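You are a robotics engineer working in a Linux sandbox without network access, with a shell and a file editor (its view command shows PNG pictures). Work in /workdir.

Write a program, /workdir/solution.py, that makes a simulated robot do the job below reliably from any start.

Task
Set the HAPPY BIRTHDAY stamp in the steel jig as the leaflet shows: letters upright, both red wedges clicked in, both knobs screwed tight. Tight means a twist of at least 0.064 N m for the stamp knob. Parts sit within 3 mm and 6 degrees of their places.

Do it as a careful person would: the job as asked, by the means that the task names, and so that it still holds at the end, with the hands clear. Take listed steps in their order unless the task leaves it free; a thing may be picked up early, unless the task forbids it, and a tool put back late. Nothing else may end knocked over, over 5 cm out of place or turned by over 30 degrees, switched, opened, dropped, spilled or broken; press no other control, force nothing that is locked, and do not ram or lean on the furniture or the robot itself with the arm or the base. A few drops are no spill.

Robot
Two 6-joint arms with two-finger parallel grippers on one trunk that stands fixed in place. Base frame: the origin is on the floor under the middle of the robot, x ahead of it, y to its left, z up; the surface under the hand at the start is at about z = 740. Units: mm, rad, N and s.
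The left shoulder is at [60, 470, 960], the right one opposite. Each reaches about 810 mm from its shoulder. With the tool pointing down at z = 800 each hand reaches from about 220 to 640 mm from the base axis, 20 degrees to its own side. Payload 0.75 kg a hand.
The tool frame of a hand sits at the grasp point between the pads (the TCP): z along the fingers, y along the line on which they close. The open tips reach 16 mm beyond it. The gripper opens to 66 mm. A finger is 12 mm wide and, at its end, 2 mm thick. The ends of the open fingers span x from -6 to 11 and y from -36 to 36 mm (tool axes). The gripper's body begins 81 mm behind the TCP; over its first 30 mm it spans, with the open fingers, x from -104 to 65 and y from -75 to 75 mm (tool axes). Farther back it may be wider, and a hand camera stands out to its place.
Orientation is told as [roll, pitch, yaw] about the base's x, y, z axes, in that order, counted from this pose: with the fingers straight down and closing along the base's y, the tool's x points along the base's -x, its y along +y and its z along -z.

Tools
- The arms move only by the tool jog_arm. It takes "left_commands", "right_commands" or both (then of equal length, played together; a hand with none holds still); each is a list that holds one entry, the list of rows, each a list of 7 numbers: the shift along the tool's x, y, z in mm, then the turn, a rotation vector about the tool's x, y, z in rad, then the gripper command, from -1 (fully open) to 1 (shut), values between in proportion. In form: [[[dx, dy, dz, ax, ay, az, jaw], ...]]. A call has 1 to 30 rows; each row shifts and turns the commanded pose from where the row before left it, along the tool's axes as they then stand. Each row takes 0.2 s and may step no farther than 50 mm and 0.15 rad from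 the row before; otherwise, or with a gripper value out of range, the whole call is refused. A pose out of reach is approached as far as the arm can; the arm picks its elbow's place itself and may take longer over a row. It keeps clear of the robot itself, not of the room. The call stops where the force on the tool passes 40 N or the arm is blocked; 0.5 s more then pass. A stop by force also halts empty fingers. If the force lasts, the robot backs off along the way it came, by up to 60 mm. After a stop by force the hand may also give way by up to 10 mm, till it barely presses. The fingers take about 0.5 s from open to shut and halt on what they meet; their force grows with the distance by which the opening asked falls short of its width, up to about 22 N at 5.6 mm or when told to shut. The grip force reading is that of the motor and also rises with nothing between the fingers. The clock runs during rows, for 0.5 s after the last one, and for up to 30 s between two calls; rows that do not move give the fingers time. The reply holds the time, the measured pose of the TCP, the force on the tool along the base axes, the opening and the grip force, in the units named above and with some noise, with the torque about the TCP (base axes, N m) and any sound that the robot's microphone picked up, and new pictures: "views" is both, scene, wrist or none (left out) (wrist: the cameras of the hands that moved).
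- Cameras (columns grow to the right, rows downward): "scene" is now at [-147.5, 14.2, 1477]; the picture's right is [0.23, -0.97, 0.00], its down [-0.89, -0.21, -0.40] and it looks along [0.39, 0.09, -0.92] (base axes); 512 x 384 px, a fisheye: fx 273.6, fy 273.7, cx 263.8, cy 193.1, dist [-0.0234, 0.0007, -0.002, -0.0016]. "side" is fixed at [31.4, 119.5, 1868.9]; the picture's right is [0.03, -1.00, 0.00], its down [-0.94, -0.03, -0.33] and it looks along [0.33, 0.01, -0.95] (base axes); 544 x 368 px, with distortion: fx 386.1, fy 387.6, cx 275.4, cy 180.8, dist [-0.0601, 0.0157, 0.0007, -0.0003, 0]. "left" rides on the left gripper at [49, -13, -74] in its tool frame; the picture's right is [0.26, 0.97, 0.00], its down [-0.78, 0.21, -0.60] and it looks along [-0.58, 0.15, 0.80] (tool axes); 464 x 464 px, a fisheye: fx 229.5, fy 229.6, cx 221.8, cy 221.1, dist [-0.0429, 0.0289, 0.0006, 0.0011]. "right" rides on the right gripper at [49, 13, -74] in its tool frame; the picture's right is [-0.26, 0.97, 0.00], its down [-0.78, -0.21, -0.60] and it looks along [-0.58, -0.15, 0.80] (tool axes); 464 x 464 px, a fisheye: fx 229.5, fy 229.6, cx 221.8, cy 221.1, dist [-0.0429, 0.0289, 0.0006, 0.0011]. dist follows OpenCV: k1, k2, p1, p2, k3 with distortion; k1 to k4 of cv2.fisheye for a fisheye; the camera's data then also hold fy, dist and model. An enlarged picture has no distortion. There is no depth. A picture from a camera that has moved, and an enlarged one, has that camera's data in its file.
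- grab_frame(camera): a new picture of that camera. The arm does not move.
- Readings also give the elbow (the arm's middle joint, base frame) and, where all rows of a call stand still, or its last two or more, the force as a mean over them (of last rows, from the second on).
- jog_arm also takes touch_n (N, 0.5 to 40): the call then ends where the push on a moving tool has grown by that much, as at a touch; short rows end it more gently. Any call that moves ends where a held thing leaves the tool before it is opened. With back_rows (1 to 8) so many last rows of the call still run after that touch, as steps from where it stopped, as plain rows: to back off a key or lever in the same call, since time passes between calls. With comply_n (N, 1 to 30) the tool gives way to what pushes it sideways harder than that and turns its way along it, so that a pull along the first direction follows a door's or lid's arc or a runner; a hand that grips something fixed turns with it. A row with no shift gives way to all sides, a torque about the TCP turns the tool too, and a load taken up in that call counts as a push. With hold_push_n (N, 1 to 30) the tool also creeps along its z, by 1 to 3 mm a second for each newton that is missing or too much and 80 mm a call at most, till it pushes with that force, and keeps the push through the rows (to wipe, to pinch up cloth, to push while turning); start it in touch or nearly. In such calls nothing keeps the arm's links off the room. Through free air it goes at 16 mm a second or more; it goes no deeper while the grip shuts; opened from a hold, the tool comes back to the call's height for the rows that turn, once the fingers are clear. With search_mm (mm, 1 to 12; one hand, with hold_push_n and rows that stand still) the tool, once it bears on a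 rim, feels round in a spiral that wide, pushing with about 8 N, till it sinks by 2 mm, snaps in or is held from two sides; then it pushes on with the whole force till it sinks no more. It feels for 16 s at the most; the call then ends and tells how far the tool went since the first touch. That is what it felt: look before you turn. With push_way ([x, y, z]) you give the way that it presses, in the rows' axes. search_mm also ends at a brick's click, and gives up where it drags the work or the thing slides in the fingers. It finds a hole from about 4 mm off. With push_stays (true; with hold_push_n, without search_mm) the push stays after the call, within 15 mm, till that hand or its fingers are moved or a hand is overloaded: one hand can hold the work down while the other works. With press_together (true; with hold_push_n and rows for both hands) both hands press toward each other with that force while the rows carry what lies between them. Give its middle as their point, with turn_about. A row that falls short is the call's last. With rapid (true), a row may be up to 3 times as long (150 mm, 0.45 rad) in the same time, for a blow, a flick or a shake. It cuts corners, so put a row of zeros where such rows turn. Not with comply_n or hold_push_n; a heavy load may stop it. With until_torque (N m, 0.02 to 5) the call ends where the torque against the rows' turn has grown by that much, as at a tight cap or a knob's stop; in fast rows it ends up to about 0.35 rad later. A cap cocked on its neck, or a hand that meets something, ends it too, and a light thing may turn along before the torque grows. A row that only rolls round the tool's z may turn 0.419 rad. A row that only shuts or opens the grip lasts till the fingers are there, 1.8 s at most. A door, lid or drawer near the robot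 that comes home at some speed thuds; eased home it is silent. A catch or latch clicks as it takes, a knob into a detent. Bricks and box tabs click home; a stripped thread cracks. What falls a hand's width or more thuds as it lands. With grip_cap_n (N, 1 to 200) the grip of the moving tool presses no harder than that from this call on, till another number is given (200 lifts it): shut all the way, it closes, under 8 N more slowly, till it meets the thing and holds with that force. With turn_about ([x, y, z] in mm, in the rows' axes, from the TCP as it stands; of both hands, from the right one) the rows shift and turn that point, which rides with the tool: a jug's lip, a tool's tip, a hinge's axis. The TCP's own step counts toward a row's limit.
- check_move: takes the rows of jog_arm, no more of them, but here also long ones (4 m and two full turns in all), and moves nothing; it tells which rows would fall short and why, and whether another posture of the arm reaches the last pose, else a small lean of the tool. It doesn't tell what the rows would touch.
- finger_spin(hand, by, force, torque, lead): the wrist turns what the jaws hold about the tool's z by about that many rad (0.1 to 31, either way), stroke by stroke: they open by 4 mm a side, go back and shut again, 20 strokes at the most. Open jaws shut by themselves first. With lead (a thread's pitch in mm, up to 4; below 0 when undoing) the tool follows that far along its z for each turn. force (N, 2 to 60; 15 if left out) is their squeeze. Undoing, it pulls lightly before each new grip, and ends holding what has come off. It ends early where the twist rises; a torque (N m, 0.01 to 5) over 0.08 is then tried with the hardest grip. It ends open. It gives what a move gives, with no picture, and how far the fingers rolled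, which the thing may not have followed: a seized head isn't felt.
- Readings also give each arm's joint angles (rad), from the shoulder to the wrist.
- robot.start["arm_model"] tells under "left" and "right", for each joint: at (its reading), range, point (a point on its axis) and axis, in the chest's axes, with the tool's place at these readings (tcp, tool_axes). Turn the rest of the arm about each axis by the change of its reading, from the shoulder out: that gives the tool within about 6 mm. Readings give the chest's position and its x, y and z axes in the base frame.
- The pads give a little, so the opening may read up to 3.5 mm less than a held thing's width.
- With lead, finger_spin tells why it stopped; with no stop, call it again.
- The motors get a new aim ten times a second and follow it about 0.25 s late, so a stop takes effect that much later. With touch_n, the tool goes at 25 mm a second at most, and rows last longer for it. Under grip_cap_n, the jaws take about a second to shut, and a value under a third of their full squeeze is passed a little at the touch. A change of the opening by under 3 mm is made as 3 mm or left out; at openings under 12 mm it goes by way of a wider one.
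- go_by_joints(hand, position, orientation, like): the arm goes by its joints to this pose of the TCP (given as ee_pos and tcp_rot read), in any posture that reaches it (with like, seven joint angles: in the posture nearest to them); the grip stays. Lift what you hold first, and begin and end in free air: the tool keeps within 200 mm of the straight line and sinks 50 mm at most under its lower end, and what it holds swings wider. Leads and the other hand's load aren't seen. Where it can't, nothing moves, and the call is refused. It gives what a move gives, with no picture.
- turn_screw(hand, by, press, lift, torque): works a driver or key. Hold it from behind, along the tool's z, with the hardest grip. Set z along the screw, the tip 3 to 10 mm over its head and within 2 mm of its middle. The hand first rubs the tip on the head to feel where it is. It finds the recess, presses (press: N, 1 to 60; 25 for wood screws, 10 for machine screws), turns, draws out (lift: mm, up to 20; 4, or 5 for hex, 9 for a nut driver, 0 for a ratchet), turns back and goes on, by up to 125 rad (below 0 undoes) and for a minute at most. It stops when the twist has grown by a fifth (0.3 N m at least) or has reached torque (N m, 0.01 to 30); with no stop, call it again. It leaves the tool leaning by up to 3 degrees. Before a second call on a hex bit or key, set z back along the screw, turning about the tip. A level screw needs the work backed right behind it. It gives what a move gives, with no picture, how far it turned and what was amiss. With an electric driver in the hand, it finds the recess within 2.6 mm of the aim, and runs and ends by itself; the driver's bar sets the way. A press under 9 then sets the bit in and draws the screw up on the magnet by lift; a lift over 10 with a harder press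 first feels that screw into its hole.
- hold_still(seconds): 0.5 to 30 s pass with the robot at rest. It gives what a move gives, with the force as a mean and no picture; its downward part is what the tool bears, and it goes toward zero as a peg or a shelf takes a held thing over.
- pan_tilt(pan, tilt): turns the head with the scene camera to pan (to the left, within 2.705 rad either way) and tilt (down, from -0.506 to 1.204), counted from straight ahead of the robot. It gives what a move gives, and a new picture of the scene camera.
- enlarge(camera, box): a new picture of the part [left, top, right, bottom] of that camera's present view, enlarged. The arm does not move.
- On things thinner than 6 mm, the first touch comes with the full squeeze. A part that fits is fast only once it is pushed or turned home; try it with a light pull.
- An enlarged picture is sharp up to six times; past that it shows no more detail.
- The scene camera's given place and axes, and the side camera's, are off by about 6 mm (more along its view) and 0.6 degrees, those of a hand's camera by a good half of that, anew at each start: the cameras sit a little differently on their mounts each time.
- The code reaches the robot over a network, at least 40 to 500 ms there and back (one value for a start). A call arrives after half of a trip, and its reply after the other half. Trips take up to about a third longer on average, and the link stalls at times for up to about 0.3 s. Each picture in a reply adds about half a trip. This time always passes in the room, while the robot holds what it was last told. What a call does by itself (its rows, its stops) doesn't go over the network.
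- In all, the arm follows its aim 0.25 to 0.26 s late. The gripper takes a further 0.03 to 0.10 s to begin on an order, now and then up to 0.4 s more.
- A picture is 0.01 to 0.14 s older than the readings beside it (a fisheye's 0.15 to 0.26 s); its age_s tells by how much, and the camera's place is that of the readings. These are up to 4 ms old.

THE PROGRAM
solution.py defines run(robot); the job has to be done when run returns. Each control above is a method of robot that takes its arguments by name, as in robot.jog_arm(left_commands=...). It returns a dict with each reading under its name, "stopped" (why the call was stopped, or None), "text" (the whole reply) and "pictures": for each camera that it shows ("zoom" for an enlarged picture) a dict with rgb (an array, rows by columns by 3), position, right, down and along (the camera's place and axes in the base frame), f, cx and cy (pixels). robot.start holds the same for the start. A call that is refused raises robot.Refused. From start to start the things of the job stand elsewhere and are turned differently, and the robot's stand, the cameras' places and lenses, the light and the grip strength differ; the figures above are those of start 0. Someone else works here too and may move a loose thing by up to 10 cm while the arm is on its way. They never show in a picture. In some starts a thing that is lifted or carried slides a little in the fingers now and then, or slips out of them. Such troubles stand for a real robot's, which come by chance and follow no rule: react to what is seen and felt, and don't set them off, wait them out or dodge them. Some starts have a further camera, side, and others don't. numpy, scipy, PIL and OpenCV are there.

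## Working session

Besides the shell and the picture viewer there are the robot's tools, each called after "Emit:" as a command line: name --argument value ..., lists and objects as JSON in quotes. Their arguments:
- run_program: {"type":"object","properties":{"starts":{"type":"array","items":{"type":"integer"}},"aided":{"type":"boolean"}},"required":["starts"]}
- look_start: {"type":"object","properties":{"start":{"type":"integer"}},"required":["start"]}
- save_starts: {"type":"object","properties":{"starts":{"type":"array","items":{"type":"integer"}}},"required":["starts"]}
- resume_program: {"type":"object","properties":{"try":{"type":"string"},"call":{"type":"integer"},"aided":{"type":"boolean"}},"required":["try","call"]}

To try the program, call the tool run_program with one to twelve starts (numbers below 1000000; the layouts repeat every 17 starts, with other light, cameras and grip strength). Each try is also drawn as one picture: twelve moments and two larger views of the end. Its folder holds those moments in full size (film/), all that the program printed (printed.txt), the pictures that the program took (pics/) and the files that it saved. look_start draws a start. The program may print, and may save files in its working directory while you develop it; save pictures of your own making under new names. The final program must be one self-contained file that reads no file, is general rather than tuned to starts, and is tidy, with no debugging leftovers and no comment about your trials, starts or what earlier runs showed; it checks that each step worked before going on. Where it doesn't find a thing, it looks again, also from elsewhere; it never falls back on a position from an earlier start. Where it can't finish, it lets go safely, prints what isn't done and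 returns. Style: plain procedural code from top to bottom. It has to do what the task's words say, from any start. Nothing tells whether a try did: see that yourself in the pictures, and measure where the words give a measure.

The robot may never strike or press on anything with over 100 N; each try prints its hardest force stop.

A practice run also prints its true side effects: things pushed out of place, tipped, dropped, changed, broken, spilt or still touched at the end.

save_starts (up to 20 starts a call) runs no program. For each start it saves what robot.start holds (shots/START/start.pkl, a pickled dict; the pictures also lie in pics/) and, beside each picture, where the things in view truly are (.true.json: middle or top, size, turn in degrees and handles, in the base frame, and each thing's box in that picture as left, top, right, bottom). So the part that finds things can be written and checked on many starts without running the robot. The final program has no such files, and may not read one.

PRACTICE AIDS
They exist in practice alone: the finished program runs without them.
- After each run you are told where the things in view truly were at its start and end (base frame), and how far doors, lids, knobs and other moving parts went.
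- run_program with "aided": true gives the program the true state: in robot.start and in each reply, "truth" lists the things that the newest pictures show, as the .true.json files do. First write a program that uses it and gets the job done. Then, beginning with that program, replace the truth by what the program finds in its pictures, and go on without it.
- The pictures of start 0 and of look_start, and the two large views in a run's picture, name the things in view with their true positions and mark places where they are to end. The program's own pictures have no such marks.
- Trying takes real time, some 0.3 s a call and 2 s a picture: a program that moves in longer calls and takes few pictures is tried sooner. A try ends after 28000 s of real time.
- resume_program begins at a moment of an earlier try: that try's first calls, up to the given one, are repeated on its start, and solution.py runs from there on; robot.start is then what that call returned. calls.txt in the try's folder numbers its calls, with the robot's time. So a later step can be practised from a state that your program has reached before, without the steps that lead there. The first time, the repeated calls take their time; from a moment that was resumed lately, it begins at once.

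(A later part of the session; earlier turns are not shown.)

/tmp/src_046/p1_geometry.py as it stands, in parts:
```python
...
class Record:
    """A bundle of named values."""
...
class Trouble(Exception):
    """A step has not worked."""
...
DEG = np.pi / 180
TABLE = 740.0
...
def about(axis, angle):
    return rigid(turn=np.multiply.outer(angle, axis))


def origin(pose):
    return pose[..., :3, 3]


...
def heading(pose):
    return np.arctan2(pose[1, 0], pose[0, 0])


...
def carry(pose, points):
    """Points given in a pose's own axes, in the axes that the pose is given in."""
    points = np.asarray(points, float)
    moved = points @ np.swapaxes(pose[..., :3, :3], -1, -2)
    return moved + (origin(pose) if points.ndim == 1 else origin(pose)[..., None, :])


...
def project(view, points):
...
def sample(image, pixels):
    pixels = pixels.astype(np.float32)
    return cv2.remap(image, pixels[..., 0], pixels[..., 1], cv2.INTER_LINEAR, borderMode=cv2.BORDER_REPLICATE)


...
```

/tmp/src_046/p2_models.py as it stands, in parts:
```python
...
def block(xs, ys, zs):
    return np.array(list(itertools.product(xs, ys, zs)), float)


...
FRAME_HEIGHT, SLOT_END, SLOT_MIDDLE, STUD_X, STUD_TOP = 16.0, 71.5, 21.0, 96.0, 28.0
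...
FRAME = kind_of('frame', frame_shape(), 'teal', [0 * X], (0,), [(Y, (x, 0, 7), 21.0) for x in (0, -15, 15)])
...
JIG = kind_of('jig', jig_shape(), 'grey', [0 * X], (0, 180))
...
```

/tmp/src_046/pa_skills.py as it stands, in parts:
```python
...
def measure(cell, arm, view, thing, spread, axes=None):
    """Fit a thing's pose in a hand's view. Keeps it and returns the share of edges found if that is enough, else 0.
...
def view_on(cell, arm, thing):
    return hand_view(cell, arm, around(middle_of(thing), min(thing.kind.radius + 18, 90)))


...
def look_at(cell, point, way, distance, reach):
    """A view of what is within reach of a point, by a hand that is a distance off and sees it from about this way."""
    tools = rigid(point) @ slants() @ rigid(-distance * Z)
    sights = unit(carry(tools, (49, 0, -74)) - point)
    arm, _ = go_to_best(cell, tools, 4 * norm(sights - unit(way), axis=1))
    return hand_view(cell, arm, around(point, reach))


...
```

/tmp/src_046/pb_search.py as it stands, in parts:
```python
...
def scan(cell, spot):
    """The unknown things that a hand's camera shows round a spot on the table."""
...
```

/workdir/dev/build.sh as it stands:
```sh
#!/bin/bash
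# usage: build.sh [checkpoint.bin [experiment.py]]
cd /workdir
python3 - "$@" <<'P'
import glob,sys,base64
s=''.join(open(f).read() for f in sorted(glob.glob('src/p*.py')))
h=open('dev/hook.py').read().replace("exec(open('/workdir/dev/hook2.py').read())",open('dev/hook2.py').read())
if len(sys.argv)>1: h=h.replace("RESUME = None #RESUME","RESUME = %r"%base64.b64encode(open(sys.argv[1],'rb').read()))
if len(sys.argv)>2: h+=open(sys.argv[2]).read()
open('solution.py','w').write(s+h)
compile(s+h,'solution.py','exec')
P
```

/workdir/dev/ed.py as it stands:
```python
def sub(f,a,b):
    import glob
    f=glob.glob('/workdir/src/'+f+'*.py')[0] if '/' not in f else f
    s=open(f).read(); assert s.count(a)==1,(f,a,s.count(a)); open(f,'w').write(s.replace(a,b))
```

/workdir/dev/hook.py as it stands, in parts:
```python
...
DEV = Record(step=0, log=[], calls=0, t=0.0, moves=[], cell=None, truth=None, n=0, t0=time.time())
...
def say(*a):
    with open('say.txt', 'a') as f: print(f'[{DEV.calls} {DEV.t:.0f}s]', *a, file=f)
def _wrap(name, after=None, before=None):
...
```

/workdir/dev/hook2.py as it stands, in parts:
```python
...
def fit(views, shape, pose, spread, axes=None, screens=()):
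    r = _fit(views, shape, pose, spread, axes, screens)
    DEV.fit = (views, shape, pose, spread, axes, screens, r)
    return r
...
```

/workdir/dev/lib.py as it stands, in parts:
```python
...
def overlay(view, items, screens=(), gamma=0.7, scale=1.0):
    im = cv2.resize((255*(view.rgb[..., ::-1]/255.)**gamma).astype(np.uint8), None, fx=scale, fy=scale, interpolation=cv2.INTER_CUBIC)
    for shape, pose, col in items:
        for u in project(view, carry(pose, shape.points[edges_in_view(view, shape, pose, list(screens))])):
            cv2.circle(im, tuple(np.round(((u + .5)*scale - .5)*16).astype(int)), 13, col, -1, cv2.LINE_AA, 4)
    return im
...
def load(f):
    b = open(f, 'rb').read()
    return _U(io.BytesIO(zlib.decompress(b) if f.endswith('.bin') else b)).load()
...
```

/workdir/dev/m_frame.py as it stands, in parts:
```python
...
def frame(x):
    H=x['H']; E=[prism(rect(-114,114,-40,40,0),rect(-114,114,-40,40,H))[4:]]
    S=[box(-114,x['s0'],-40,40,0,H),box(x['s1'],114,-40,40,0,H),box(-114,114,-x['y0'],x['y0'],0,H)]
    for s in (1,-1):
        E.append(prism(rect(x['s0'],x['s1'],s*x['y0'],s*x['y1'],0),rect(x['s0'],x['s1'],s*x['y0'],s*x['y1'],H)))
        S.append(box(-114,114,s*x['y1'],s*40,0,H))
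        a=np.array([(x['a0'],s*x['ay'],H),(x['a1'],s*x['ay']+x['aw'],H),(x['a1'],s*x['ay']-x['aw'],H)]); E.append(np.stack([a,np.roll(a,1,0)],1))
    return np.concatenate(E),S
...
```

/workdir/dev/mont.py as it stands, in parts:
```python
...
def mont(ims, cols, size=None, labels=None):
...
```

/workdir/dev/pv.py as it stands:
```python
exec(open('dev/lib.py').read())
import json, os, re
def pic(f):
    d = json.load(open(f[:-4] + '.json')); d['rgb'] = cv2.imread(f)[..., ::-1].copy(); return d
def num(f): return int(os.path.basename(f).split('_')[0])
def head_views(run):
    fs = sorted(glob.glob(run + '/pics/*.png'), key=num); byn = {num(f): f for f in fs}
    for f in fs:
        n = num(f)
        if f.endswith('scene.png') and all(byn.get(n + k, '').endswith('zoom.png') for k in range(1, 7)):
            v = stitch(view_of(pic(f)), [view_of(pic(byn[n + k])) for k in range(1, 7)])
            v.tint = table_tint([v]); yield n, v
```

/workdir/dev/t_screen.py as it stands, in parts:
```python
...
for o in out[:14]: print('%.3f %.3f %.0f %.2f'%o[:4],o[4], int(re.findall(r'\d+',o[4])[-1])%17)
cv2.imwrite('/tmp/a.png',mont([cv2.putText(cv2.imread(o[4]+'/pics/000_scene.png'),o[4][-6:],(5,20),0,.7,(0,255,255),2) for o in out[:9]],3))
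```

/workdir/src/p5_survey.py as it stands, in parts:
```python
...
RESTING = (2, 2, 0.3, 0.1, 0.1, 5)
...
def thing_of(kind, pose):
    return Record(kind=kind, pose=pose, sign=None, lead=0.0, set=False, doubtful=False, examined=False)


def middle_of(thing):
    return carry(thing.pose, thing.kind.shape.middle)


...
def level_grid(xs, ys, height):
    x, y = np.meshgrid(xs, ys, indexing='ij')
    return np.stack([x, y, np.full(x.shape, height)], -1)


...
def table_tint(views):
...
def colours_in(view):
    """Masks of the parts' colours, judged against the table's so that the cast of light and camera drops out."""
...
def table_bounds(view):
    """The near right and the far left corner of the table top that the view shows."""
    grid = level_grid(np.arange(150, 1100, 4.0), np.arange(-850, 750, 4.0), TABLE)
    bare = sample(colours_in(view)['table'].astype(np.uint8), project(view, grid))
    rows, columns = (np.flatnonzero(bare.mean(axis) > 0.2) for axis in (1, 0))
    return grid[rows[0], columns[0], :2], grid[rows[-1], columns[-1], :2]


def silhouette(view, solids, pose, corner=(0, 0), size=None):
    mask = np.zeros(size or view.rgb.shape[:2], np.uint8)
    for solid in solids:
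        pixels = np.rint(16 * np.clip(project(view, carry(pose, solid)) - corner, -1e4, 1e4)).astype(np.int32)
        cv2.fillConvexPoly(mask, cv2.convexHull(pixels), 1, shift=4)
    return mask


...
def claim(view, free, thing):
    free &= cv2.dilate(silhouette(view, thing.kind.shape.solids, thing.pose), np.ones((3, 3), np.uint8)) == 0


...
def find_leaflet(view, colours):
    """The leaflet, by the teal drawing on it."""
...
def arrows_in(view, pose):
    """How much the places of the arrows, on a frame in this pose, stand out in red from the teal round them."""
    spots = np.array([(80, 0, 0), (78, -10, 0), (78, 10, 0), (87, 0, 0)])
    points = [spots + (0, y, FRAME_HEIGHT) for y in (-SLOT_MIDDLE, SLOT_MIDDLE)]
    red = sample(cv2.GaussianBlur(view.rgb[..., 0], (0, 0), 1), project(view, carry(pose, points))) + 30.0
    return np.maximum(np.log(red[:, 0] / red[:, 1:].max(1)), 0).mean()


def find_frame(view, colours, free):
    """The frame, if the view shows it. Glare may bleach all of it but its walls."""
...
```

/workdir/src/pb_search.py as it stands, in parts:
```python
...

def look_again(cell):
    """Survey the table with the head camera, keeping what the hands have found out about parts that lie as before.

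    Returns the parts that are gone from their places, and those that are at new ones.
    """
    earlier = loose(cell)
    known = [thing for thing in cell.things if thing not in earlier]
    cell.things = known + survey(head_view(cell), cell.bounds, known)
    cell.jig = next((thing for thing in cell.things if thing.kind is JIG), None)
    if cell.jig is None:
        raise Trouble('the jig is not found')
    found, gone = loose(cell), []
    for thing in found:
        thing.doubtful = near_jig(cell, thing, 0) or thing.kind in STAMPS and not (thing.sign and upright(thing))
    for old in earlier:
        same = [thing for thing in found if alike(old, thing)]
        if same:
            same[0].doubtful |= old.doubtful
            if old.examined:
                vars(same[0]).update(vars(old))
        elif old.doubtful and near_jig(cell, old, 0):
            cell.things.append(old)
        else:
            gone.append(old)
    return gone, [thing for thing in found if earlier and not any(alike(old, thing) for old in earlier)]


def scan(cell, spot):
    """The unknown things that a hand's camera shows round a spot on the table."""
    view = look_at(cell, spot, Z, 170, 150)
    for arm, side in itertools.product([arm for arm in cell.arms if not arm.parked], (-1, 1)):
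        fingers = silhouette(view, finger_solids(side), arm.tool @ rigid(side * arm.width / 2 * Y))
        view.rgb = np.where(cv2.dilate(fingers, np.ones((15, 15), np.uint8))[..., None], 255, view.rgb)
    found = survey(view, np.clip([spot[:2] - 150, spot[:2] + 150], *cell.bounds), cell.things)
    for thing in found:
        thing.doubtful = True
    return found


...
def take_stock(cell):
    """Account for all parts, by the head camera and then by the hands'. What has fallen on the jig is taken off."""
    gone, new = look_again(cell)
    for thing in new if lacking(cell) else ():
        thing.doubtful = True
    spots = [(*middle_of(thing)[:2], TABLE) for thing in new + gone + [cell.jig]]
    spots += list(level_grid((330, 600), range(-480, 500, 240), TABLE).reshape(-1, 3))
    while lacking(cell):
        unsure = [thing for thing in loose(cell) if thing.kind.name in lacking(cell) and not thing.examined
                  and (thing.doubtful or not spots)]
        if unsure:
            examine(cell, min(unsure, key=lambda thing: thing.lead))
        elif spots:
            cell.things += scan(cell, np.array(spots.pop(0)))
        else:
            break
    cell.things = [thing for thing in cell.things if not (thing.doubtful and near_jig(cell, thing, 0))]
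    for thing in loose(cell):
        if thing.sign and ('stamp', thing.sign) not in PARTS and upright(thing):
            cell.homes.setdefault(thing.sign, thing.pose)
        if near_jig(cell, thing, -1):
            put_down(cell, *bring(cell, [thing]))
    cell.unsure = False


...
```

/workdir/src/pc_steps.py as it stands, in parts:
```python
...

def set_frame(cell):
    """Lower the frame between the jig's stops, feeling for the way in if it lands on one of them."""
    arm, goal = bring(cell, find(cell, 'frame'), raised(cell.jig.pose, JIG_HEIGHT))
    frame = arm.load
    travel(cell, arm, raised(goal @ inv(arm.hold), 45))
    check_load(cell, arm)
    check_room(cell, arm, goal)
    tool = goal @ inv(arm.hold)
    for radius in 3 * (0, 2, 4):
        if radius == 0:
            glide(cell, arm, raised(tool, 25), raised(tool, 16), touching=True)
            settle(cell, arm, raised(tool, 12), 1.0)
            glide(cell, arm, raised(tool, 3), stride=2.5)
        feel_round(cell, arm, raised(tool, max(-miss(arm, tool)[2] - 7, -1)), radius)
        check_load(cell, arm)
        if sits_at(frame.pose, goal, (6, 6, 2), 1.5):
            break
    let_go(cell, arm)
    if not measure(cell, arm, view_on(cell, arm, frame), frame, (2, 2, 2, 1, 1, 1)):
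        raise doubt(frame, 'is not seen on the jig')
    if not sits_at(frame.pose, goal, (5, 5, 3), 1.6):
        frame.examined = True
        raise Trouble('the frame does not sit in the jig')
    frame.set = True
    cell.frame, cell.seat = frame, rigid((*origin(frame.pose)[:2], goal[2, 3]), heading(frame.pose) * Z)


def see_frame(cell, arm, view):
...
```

```bash
cd /workdir && python3 - <<'E'
exec(open('dev/ed.py').read())
sub('pb','''def look_again(cell):''','''def search_spots(cell):
    """Spots all over the table for the hands to look at. After repeated failures they are other ones each time."""
    shift = (cell.failures > 1) * cell.random.uniform(-1, 1, 3) * (50, 110, 0)
    return list(level_grid((330, 600), range(-480, 500, 240), TABLE).reshape(-1, 3) + shift)


def find_jig(cell):
    """The jig, which the hands look for if the head camera has not found it."""
    spots = sorted(search_spots(cell), key=lambda spot: abs(spot[1]))
    while not any(thing.kind is JIG for thing in cell.things):
        if not spots:
            raise Trouble('the jig is not found')
        cell.things += [thing_of(JIG, thing.pose) for thing in scan(cell, spots.pop(0)) if thing.kind is JIG]
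    return next(thing for thing in cell.things if thing.kind is JIG)


def look_again(cell):''')
sub('pb','''    cell.jig = next((thing for thing in cell.things if thing.kind is JIG), None)
    if cell.jig is None:
        raise Trouble('the jig is not found')
''','''    cell.jig = find_jig(cell)
''')
sub('pb','''    view = look_at(cell, spot, Z, 170, 150)
''','''    view = look_at(cell, spot, Z + (cell.failures > 1) * cell.random.uniform(-0.4, 0.4, 3), 170, 150)
''')
sub('pb','''    spots = [(*middle_of(thing)[:2], TABLE) for thing in new + gone + [cell.jig]]
    spots += list(level_grid((330, 600), range(-480, 500, 240), TABLE).reshape(-1, 3))
''','''    spots = [(*middle_of(thing)[:2], TABLE) for thing in new + gone + [cell.jig]] + search_spots(cell)
''')
sub('pc','''def set_frame(cell):''','''def check_arrows(cell, frame):
    """Look closely at both ends of the frame, to make sure that the arrows are where they are taken to be."""
    ends, shown = frame.pose @ about(Z, np.array([0, np.pi])), []
    for end in ends:
        view = look_at(cell, carry(end, (80, 0, FRAME_HEIGHT)), Z, 90, 45)
        shown.append(arrows_in(view, fit([view], FRAME.shape, end, RESTING)[0]))
    if shown[1] > shown[0]:
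        frame.pose, frame.examined = ends[1], True
        raise Trouble('the frame lies the wrong way round')


def set_frame(cell):''')
sub('pc','''    if not measure(cell, arm, view_on(cell, arm, frame), frame, (2, 2, 2, 1, 1, 1)):
''','''    view = view_on(cell, arm, frame)
    if not measure(cell, arm, view, frame, (2, 2, 2, 1, 1, 1)):
''')
sub('pc','''        raise Trouble('the frame does not sit in the jig')
    frame.set = True
''','''        raise Trouble('the frame does not sit in the jig')
    if arrows_in(view, frame.pose) < 0.3:
        check_arrows(cell, frame)
    frame.set = True
''')
E
cat dev/hook.py; echo ------; cat dev/hook2.py; cat > dev/t_arrow.py <<'E'
exec(open('dev/pv.py').read())
from multiprocessing import Pool
cv2.setNumThreads(1)
def f(s):
    v=Record(**pickle.load(open(f'/tmp/hv/{s}.pkl','rb'))); v.tint=table_tint([v]); c=colours_in(v); low,high=table_bounds(v)
    free = silhouette(v, [block(*zip(low + 3, high - 3), (TABLE,))], np.eye(4)) > 0
    claim(v,free,find_leaflet(v,c)); fr=find_frame(v,c,free)
    if not fr: return (int(s)%17,int(s),None)
    p=fr[0].pose
    return (int(s)%17,int(s),origin(p)[:2].round(),round(heading(p)/DEG),round(arrows_in(v,p),2),round(arrows_in(v,p@about(Z,np.pi)),2))
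ss=[os.path.basename(p)[:-4] for p in glob.glob('/tmp/hv/*.pkl')]
with Pool(2) as p: out=sorted(p.map(f,ss),key=lambda o:o[:2])
for l,g in itertools.groupby(out,lambda o:o[0]): print(l,' '.join(f'{o[1]}:{o[3]}({o[4]:.2f}/{o[5]:.2f})' if len(o)>3 else f'{o[1]}:NONE' for o in g))
E
time python3 dev/t_arrow.py
```

```text
# ======== development hook
import pickle, time, traceback, copy
np.set_printoptions(suppress=True, linewidth=220, precision=2)
DEV = Record(step=0, log=[], calls=0, t=0.0, moves=[], cell=None, truth=None, n=0, t0=time.time())
class _Spy:
    def __init__(s, robot): s.r = robot; s.start = robot.start; s.Refused = robot.Refused
    def __getattr__(s, name):
        f = getattr(s.r, name)
        def g(**kw):
            DEV.calls += 1
            r = f(**kw)
            DEV.t = r.get('time_s', DEV.t)
            if r.get('truth'): DEV.truth = r['truth']
            if name not in ('enlarge', 'grab_frame'): DEV.log.append((DEV.calls, name, kw, {k: v for k, v in r.items() if k not in ('pictures', 'text', 'truth')}))
            odd = [l for l in r['text'].split('\n') if not l.startswith(('stops so far', 'time_s', 'left_', 'right_', 'chest', 'head pan', 'left joints', 'right joints'))]
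            if name not in ('enlarge', 'grab_frame', 'pan_tilt') and (odd or r['stopped']): say('REPLY', name, {k: v for k, v in kw.items() if 'commands' not in k}, r['stopped'], odd)
            return r
        return g
def say(*a):
    with open('say.txt', 'a') as f: print(f'[{DEV.calls} {DEV.t:.0f}s]', *a, file=f)
def _wrap(name, after=None, before=None):
    f = globals().get(name)
    if f is None: return
    def g(*a, **k):
        b = before(*a, **k) if before else None
        r = f(*a, **k)
        if after: after(r, b, *a, **k)
        return r
    globals()[name] = g
def _keep(name, x):
    with open(name, 'wb') as f: _P(f).dump(x)
def _state(cell):
    return {k: v for k, v in vars(cell).items() if k != 'robot'}
def _adjust_before(cell, head, shots, fingers, stamps, reach):
    if reach == 50: _keep('cal.pkl', (_state(cell), head, shots, fingers, stamps, DEV.truth0))
_wrap('adjust', lambda r, b, cell, *a: say('adjust', a[-1], r, *[(arm.offsets / DEG, origin(inv(arm.nominal_mount) @ arm.mount), turn_of(inv(arm.nominal_mount) @ arm.mount) / DEG) for arm in cell.arms]) if a[-1] == 4 else None, _adjust_before)
_wrap('follow', lambda r, b, cell, arm, path, *a, **k: DEV.moves.append((arm.name, DEV.calls, *b, path[-1].copy(), arm.joints.copy(), arm.lean.copy(), len(path), bool(k), bool(arm.load))), lambda cell, arm, path, *a, **k: (arm.joints.copy(), arm.lean.copy()))
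def _surveyed(r, b, view, *a):
    things = r
    say('survey', {k: sum(t.kind.name == k for t in things) for k in ('leaflet', 'jig', 'frame', 'wedge', 'knob')}, ''.join(sorted((t.sign or '?') + ('' if upright(t) else '_') for t in things if t.kind.name == 'stamp')), [(t.kind.name, t.sign, middle_of(t).round()) for t in things if t.kind in STAMPS and not (t.sign and upright(t))])
    if DEV.truth:
        c = np.array([middle_of(t)[:2] for t in things])
        e = np.array([c[norm(c - t['centre'][:2], axis=1).argmin()] - t['centre'][:2] for t in DEV.truth if 'centre' in t])
        say('  vs truth', np.median(e, 0), np.sort(norm(e, axis=1))[-4:])
    _draw(view, [(t.kind.shape, t.pose) for t in things], [], 'survey')
_wrap('survey', _surveyed)
def _draw(view, items, screens, tag):
    im = (255 * (view.rgb[..., ::-1] / 255.) ** 0.75).astype(np.uint8).copy()
    for k, (shape, pose) in enumerate(items):
        for u in project(view, carry(pose, shape.points[edges_in_view(view, shape, pose, list(screens))])):
            cv2.circle(im, tuple(np.round(u * 16).astype(int)), 18, (0, 255, 255), -1, cv2.LINE_AA, 4)
    DEV.n += 1
    cv2.imwrite(f'v{DEV.calls:04d}_{DEV.n:03d}_{tag}.jpg', im, [cv2.IMWRITE_JPEG_QUALITY, 88])
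_wrap('head_view', before=lambda cell: setattr(DEV, 'cell', cell))
import io, base64, zlib
_KINDS = dict(L=LETTER_STAMP, F=FLOWER_STAMP, FRAME=FRAME, WEDGE=WEDGE, KNOB=KNOB, JIG=JIG, LEAFLET=LEAFLET)
_KINDS['Record'] = Record
class _P(pickle.Pickler):
    def persistent_id(s, o): return next((k for k, v in _KINDS.items() if v is o), None)
    def reducer_override(s, o): return (Record, (), vars(o)) if isinstance(o, Record) else NotImplemented
class _U(pickle.Unpickler):
    def persistent_load(s, k): return _KINDS[k]
    def find_class(s, m, n): return Record if n == 'SimpleNamespace' else super().find_class(m, n)
def _dump(cell):
    for arm in cell.arms: arm.lens.rgb = np.zeros(arm.lens.rgb.shape, np.uint8)
    b = io.BytesIO(); _P(b).dump((DEV.step, DEV.calls, _state(cell))); return zlib.compress(b.getvalue())
RESUME = None #RESUME
if RESUME:
    RESUME = _U(io.BytesIO(zlib.decompress(base64.b64decode(RESUME)))).load()
    arm_of = lambda *a: None
_attempt = attempt
def attempt(cell, name, step, *a):
    DEV.step += 1
    if RESUME:
        if DEV.step < RESUME[0]: return True
        if DEV.step == RESUME[0]:
            vars(cell).update(RESUME[2]); DEV.calls = RESUME[1]; DEV.cell = cell
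            for arm in cell.arms: vars(arm).setdefault('push', 0.0)
            if 'experiment' in globals():
                experiment(cell); raise SystemError('experiment over')
    open('ck%04d_%02d.bin' % (DEV.calls, DEV.step), 'wb').write(_dump(cell))
    say('STEP', DEV.step, step.__name__, *a)
    def logged(*b):
        try: return step(*b)
        except Exception as e:
            say('TROUBLE', e, '' if isinstance(e, Trouble) else traceback.format_exc()); raise
    return _attempt(cell, name, logged, *a)
exec(open('/workdir/dev/hook2.py').read())
_run = run
def run(robot):
    DEV.truth0 = robot.start.get('truth')
    try:
        _run(_Spy(robot))
    except Exception:
        traceback.print_exc(file=__import__('sys').stdout)
    finally:
        say('end; real %.0f s' % (time.time() - DEV.t0))
        _keep('moves.pkl', DEV.moves); _keep('log.pkl', DEV.log)
        if DEV.cell:
            DEV.step += 1; open('ck%04d_%02d.bin' % (DEV.calls, DEV.step), 'wb').write(_dump(DEV.cell))
------
_fit = fit
def fit(views, shape, pose, spread, axes=None, screens=()):
    r = _fit(views, shape, pose, spread, axes, screens)
    DEV.fit = (views, shape, pose, spread, axes, screens, r)
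    return r
def _measured(ok, b, cell, arm, view, thing, spread, axes=None):
    _, shape, pose, _, _, screens, (p, share) = DEV.fit
    A = np.eye(3) if axes is None else axes[:3, :3]
    tag = thing.kind.name + (thing.sign or '').replace('*', 'f') + ('H' if thing is arm.load else '')
    say('  fit', arm.name[0], tag, 'share %.2f' % share, (carry(p, shape.middle) - carry(pose, shape.middle)) @ A, turn_of(p @ inv(pose)) @ A / DEG, 'z %.1f w %.1f' % (p[2, 3] - TABLE, arm.width))
    _draw(view, [(shape, p)], screens, tag)
    _keep(f'f{DEV.calls:04d}_{DEV.n:03d}.pkl', (cv2.imencode('.png', view.rgb)[1], {k: v for k, v in vars(view).items() if k != 'rgb'}, thing.kind.name, thing.sign, pose, spread, axes, screens, p, share))
_wrap('measure', _measured)
def _planned(m, b, cell, thing, *a):
    say('PLAN', thing.kind.name, thing.sign, origin(thing.pose)[:2].round(), m and (m.arm.name, 'tilt %.0f' % (np.arccos(-(thing.pose @ m.approach)[2, 2]) / DEG), m.width, round(float(m.gap), 1), bool(m.last), origin(m.target)[:2].round(), round(float(m.cost), 1)))
_wrap('plan_move', _planned)
_wrap('settle', lambda r, b, cell, arm, tool, tol, point=FINGERTIP: say('    settle', DEV.calls - b, miss(arm, tool, point), turn_of(tool @ inv(arm.tool)) / DEG) if DEV.calls - b > 3 else None, lambda *a: DEV.calls)
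_wrap('glide', lambda r, b, cell, arm, *tools, **k: say('    glide', len(tools), 'miss', miss(arm, tools[-1], origin(arm.hold)), turn_of(tools[-1] @ inv(arm.tool)) / DEG, r[arm.name + '_ft_force']) if arm.load and (len(tools) > 2 or k.get('touching')) else None)
def _posed(r, b, cell, views, thing):
    say('  POSE', r[0].name, 'share %.2f' % r[2], carry(r[1], r[0].shape.middle), 'was', middle_of(thing), 'axes z', r[1][2, :3], 'cpu %.0f' % (time.process_time() - b))
    for view in views: _draw(view, [(r[0].shape, r[1])], screens_near(cell, thing), 'pose')
    _keep(f'e{DEV.calls:04d}.pkl', (_state(cell), views, thing, r))
_wrap('pose_in', _posed, lambda *a: time.process_time())
_wrap('read_stamp', lambda r, b, cell, stamp, views: say('  READ', stamp.sign, '%.2f' % stamp.lead, stamp.pose[2, :3]))
_wrap('put_aside', before=lambda cell, arm: say('  ASIDE', arm.load.kind.name))
_wrap('make_room', before=lambda cell, thing: say('  MAKE ROOM', thing.kind.name, thing.sign))

_free_hands = free_hands
def free_hands(cell):
    try: return _free_hands(cell)
    except Exception as e:
        say('TROUBLE in free_hands', e, '' if isinstance(e, Trouble) else traceback.format_exc()); raise
DEV.turned, DEV.twist = 0.0, 0.0
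def _stroked(r, b, cell, knob, stud):
    DEV.turned, DEV.twist = 0.0, 0.0
    say('STROKE', r[0].name, len(r[1]), np.arccos(min(1, -r[1][0, 2, 2])) / DEG)
_wrap('stroke_at', _stroked)
def _turned(r, b, *a): DEV.turned += r[0]; DEV.twist = r[1]
_wrap('turn_once', _turned)
def _in_frame(found, b, cell, arm, thing, place, *a):
    say('  IN FRAME', origin(found) - origin(place), turn_of(inv(place) @ found) / DEG)
    if thing.kind is KNOB and thing.set: say('  height %.2f turned %.1f twist %.2f' % (found[2, 3], DEV.turned, DEV.twist))
_wrap('see_in_frame', _in_frame)
_wrap('feel_round', lambda r, b, cell, arm, tool, radius: say('  LOWER', radius) if arm.load and arm.load.kind is FRAME else None)
_wrap('follow', lambda r, b, cell, arm, path, **k: say('PRESS', k['push'], r[arm.name + '_ft_force']) if k.get('push', 0) > 4 else None)
0 102:-84(0.99/0.00) 119:-85(0.97/0.00) 136:-84(0.86/0.00) 153:-84(1.00/0.01) 170:-84(0.95/0.00) 187:-84(0.99/0.00) 204:-84(0.96/0.00) 238:-84(0.94/0.00) 255:-84(0.93/0.00)
1 103:169(0.94/0.00) 120:169(0.93/0.00) 137:169(0.76/0.00) 154:170(0.96/0.00) 171:169(0.97/0.01) 188:170(0.95/0.00) 239:169(0.97/0.00) 256:169(0.96/0.00)
2 104:89(0.16/0.00) 121:88(0.32/0.00) 138:89(0.35/0.00) 155:88(0.15/0.00) 172:89(0.00/0.00) 189:89(0.29/0.00) 240:88(0.41/0.00) 257:89(0.03/0.00)
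3 105:-97(0.99/0.00) 122:-97(0.98/0.00) 139:-98(0.97/0.00) 156:-98(0.99/0.00) 173:-97(1.01/0.00) 190:-98(1.02/0.00) 241:-98(1.00/0.00) 258:-97(0.96/0.01)
4 106:3(0.51/0.00) 123:3(0.96/0.00) 140:3(0.75/0.00) 157:3(0.56/0.00) 174:3(0.95/0.00) 191:4(0.84/0.00) 208:3(0.91/0.00) 225:3(0.93/0.01) 259:4(0.91/0.00)
5 107:-117(1.00/0.01) 124:-118(1.02/0.00) 141:-117(1.02/0.00) 158:-118(0.77/0.00) 175:-117(1.02/0.01) 192:-118(0.79/0.00) 243:-118(0.98/0.00) 260:-118(1.02/0.00)
6 108:-42(0.84/0.00) 125:-42(0.89/0.00) 142:-42(0.84/0.00) 159:-42(0.91/0.00) 176:-42(0.96/0.00) 193:-42(0.96/0.00) 244:-42(0.87/0.00) 261:-43(0.98/0.00)
7 109:-79(0.86/0.00) 126:-79(0.94/0.00) 143:-80(1.00/0.00) 160:-79(0.96/0.00) 177:-80(0.98/0.01) 194:-80(0.85/0.00) 211:-78(0.02/0.00) 228:-80(0.76/0.00) 262:-79(0.94/0.00)
8 110:162(0.00/0.00) 127:-19(0.64/0.00) 144:-19(0.80/0.00) 161:-18(0.82/0.00) 178:-19(0.71/0.00) 195:-19(0.80/0.00) 212:-19(0.75/0.00) 229:-18(0.75/0.01) 263:-18(0.17/0.00)
9 111:-86(0.84/0.00) 128:-86(0.94/0.00) 145:-86(0.93/0.00) 162:93(0.00/0.00) 179:-85(0.92/0.00) 196:-86(0.97/0.00) 213:-86(0.99/0.00) 230:-86(0.96/0.00) 264:-87(0.99/0.00)
10 112:-90(0.86/0.00) 129:-90(0.99/0.00) 146:-90(1.00/0.00) 163:-89(0.96/0.00) 180:-90(0.93/0.00) 197:-91(0.97/0.00) 248:-90(0.91/0.00) 265:-91(1.02/0.00)
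11 113:34(0.91/0.00) 130:34(0.92/0.00) 147:33(0.00/0.00) 164:34(0.00/0.00) 181:34(0.89/0.01) 198:34(0.91/0.00) 215:34(0.34/0.00) 232:34(0.41/0.00) 266:33(0.48/0.00)
12 114:111(0.12/0.00) 131:110(0.08/0.00) 148:110(0.37/0.00) 165:111(0.12/0.00) 182:110(0.27/0.00) 199:110(0.35/0.00) 250:110(0.05/0.00)
13 115:-107(0.92/0.00) 132:-107(1.01/0.00) 149:-106(0.98/0.00) 166:-108(1.02/0.00) 183:-107(0.99/0.01) 200:-107(0.58/0.00) 251:-106(0.89/0.00)
14 116:-162(0.92/0.00) 133:-163(0.99/0.00) 150:-162(1.01/0.00) 167:-162(0.99/0.01) 184:-162(1.01/0.01) 201:-163(1.02/0.00) 252:-163(1.00/0.01)
15 117:-94(1.00/0.00) 134:-94(0.96/0.00) 151:-93(0.97/0.01) 168:87(0.00/0.00) 185:-94(0.97/0.01) 202:-93(0.99/0.00) 253:-94(1.00/0.00)
16 101:-163(0.91/0.00) 118:-163(0.98/0.00) 135:-163(0.94/0.00) 152:-163(0.96/0.00) 169:-163(0.98/0.00) 186:-163(0.97/0.00) 203:-162(0.99/0.01) 220:-163(0.94/0.01) 237:-163(0.95/0.00) 254:-163(0.98/0.00)
real	1m3.595s
user	1m59.265s
sys	0m3.257s
```

```bash
cd /workdir && python3 - <<'E'
exec(open('dev/pv.py').read())
ims=[]
for s in (110,162,168,147,164,211,172,263,215):
    v=Record(**pickle.load(open(f'/tmp/hv/{s}.pkl','rb'))); v.tint=table_tint([v]); c=colours_in(v); low,high=table_bounds(v)
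    free = silhouette(v, [block(*zip(low + 3, high - 3), (TABLE,))], np.eye(4)) > 0
    claim(v,free,find_leaflet(v,c)); p=find_frame(v,c,free)[0].pose
    u=project(v,origin(p)).astype(int); im=overlay(v,[(FRAME.shape,p,(0,255,255))],gamma=.8,scale=1.6); u=(u*1.6).astype(int)
    ims.append(cv2.putText(im[u[1]-150:u[1]+150,u[0]-250:u[0]+250].copy(),str(s),(5,20),0,.7,(0,0,255),2))
cv2.imwrite('/tmp/a.png',mont(ims,3))
E
```

```text
(no output)
```

View /tmp/a.png

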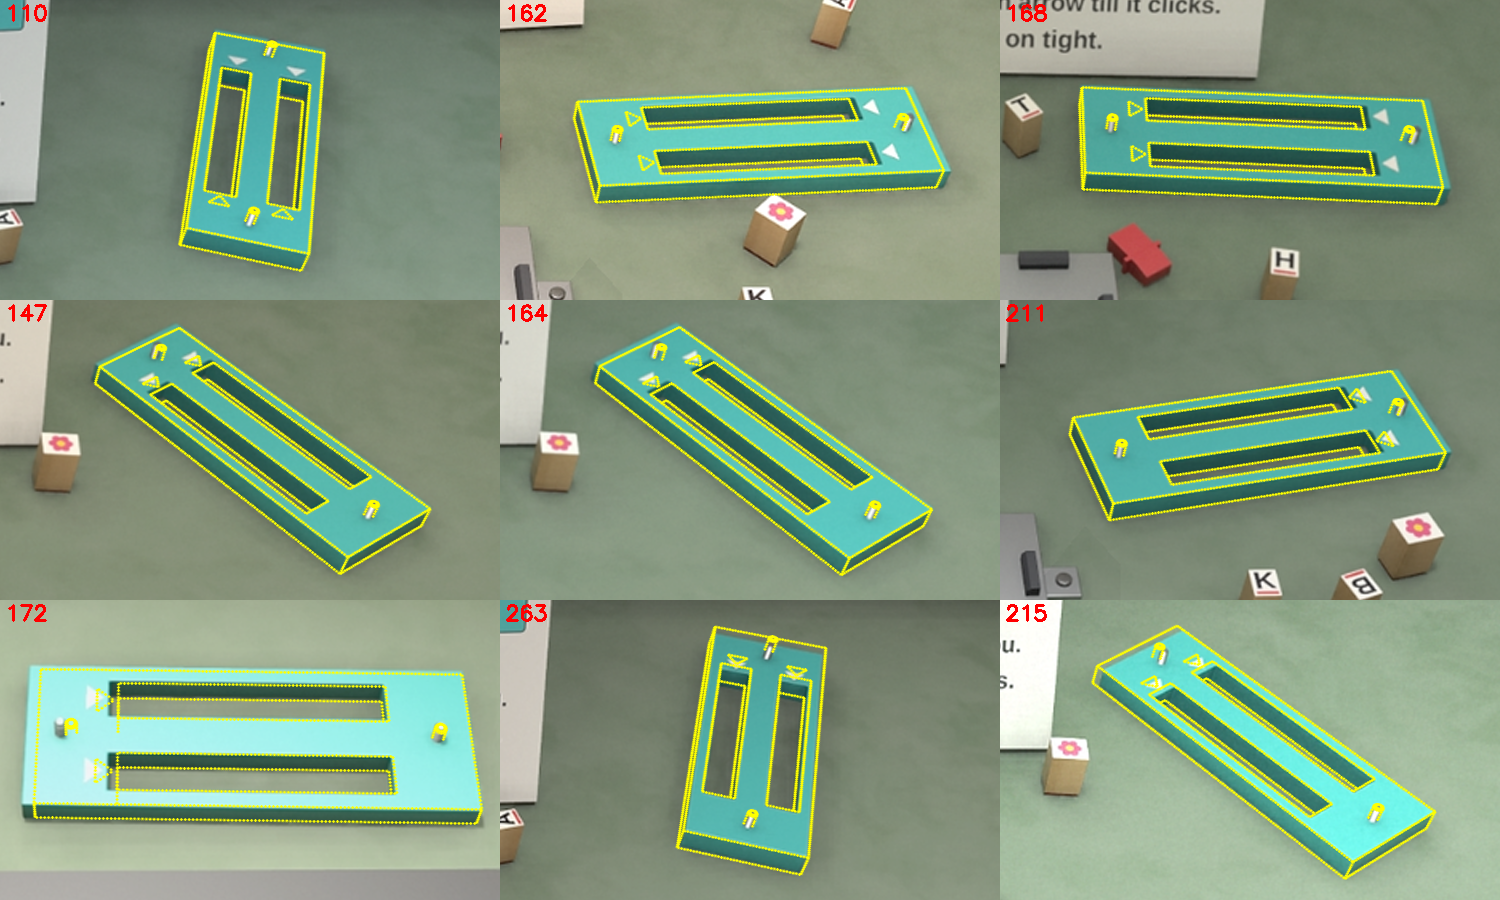

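```bash
cd /workdir && python3 - <<'E'
exec(open('dev/ed.py').read())
sub('p5','''    """How much the places of the arrows, on a frame in this pose, stand out in red from the teal round them."""
    spots = np.array([(80, 0, 0), (78, -10, 0), (78, 10, 0), (87, 0, 0)])
    points = [spots + (0, y, FRAME_HEIGHT) for y in (-SLOT_MIDDLE, SLOT_MIDDLE)]
    red = sample(cv2.GaussianBlur(view.rgb[..., 0], (0, 0), 1), project(view, carry(pose, points))) + 30.0
    return np.maximum(np.log(red[:, 0] / red[:, 1:].max(1)), 0).mean()
''','''    """How much the places of the arrows, on a frame in this pose, stand out in red from the teal on both sides."""
    contrasts = []
    for y in (-SLOT_MIDDLE, SLOT_MIDDLE):
        pixels = project(view, carry(pose, level_grid(range(77, 88), (y - 9, y, y + 9), FRAME_HEIGHT)))
        red = sample(cv2.GaussianBlur(view.rgb[..., 0], (0, 0), 1), pixels) + 30.0
        contrasts.append(np.log(red[:, 1] / red[:, ::2].max(1)).max())
    return np.maximum(contrasts, 0).mean()
''')
E
time python3 dev/t_arrow.py
```

```text
0 102:-84(0.95/0.00) 119:-85(0.95/0.01) 136:-84(0.83/0.01) 153:-84(0.97/0.01) 170:-84(0.94/0.01) 187:-84(0.97/0.01) 204:-84(0.95/0.01) 238:-84(0.92/0.01) 255:-84(0.91/0.00)
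1 103:169(0.98/0.01) 120:169(0.97/0.02) 137:169(0.79/0.00) 154:170(1.00/0.01) 171:169(0.99/0.01) 188:170(0.99/0.01) 239:169(1.00/0.01) 256:169(0.99/0.00)
2 104:89(0.16/0.00) 121:88(0.32/0.00) 138:89(0.35/0.00) 155:88(0.15/0.00) 172:89(0.32/0.00) 189:89(0.28/0.00) 240:88(0.41/0.00) 257:89(0.03/0.00)
3 105:-97(0.95/0.01) 122:-97(0.94/0.00) 139:-98(0.94/0.01) 156:-98(0.97/0.01) 173:-97(0.98/0.01) 190:-98(0.98/0.01) 241:-98(0.97/0.01) 258:-97(0.91/0.02)
4 106:3(0.99/0.00) 123:3(0.98/0.01) 140:3(0.99/0.02) 157:3(0.85/0.00) 174:3(0.97/0.01) 191:4(0.99/0.00) 208:3(0.98/0.01) 225:3(0.97/0.01) 259:4(0.98/0.01)
5 107:-117(0.95/0.02) 124:-118(0.97/0.00) 141:-117(0.98/0.00) 158:-118(0.74/0.00) 175:-117(0.99/0.01) 192:-118(0.73/0.00) 243:-118(0.95/0.00) 260:-118(0.98/0.01)
6 108:-42(0.99/0.01) 125:-42(0.92/0.01) 142:-42(0.98/0.00) 159:-42(0.99/0.02) 176:-42(1.00/0.00) 193:-42(0.99/0.01) 244:-42(1.00/0.01) 261:-43(1.01/0.01)
7 109:-79(0.91/0.00) 126:-79(0.97/0.02) 143:-80(0.99/0.01) 160:-79(0.94/0.00) 177:-80(0.96/0.01) 194:-80(0.94/0.01) 211:-78(0.96/0.01) 228:-80(0.79/0.01) 262:-79(0.93/0.00)
8 110:-18(0.94/0.01) 127:-19(0.93/0.00) 144:-19(0.90/0.00) 161:-18(0.93/0.01) 178:-19(0.91/0.00) 195:-19(0.93/0.00) 212:-19(0.92/0.01) 229:-18(0.94/0.00) 263:-18(0.60/0.01)
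9 111:-86(0.97/0.01) 128:-86(0.91/0.01) 145:-86(0.89/0.01) 162:-87(0.81/0.00) 179:-85(0.91/0.01) 196:-86(0.95/0.02) 213:-86(0.96/0.01) 230:-86(0.94/0.01) 264:-87(0.97/0.01)
10 112:-90(0.84/0.01) 129:-90(0.96/0.00) 146:-90(0.98/0.02) 163:-89(0.93/0.00) 180:-90(0.89/0.00) 197:-91(0.96/0.01) 248:-90(0.90/0.00) 265:-91(0.99/0.01)
11 113:34(0.90/0.01) 130:34(0.91/0.00) 147:33(0.87/0.00) 164:34(0.87/0.00) 181:34(0.89/0.00) 198:34(0.94/0.01) 215:34(0.75/0.00) 232:34(0.90/0.00) 266:33(0.90/0.01)
12 114:111(0.14/0.00) 131:110(0.09/0.00) 148:110(0.37/0.00) 165:111(0.12/0.00) 182:110(0.32/0.00) 199:110(0.35/0.00) 250:110(0.06/0.00)
13 115:-107(0.90/0.00) 132:-107(0.98/0.01) 149:-106(0.97/0.00) 166:-108(0.99/0.01) 183:-107(0.97/0.01) 200:-107(0.77/0.00) 251:-106(0.86/0.00)
14 116:-162(0.89/0.00) 133:-163(0.96/0.01) 150:-162(0.96/0.01) 167:-162(0.96/0.02) 184:-162(1.00/0.01) 201:-163(0.98/0.00) 252:-163(0.97/0.02)
15 117:-94(0.98/0.01) 134:-94(0.93/0.00) 151:-93(0.95/0.01) 168:-93(0.87/0.01) 185:-94(0.96/0.01) 202:-93(0.97/0.00) 253:-94(0.97/0.01)
16 101:-163(0.88/0.01) 118:-163(0.95/0.01) 135:-163(0.90/0.00) 152:-163(0.94/0.02) 169:-163(0.96/0.01) 186:-163(0.94/0.00) 203:-162(0.96/0.01) 220:-163(0.92/0.01) 237:-163(0.94/0.03) 254:-163(0.96/0.01)
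real	1m10.962s
user	2m11.783s
sys	0m3.385s
```

```bash
cd /workdir && cat > dev/x_blind.py <<'E'

_survey2 = survey
def survey(view, bounds, known):
    things = _survey2(view, bounds, known)
    head = view.rgb.shape[1] == 1800
    for t in things:
        if t.kind is FRAME: t.pose = t.pose @ about(Z, np.pi)
    return [t for t in things if not (head and t.kind in HIDE)]
HIDE = [JIG]
_wrap('arrows_in', lambda r, b, *a: say('ARROWS %.2f' % r))
_wrap('find_jig', lambda r, b, *a: say('JIG', origin(r.pose), heading(r.pose) / DEG))
_attempt3 = attempt
def attempt(cell, name, step, *a):
    if DEV.step >= 4 and step is not withdraw: return False
    return _attempt3(cell, name, step, *a)
E
bash dev/build.sh && cat dev/x_blind.py >> solution.py && python3 -m py_compile solution.py && echo ok
```

```text
ok
```

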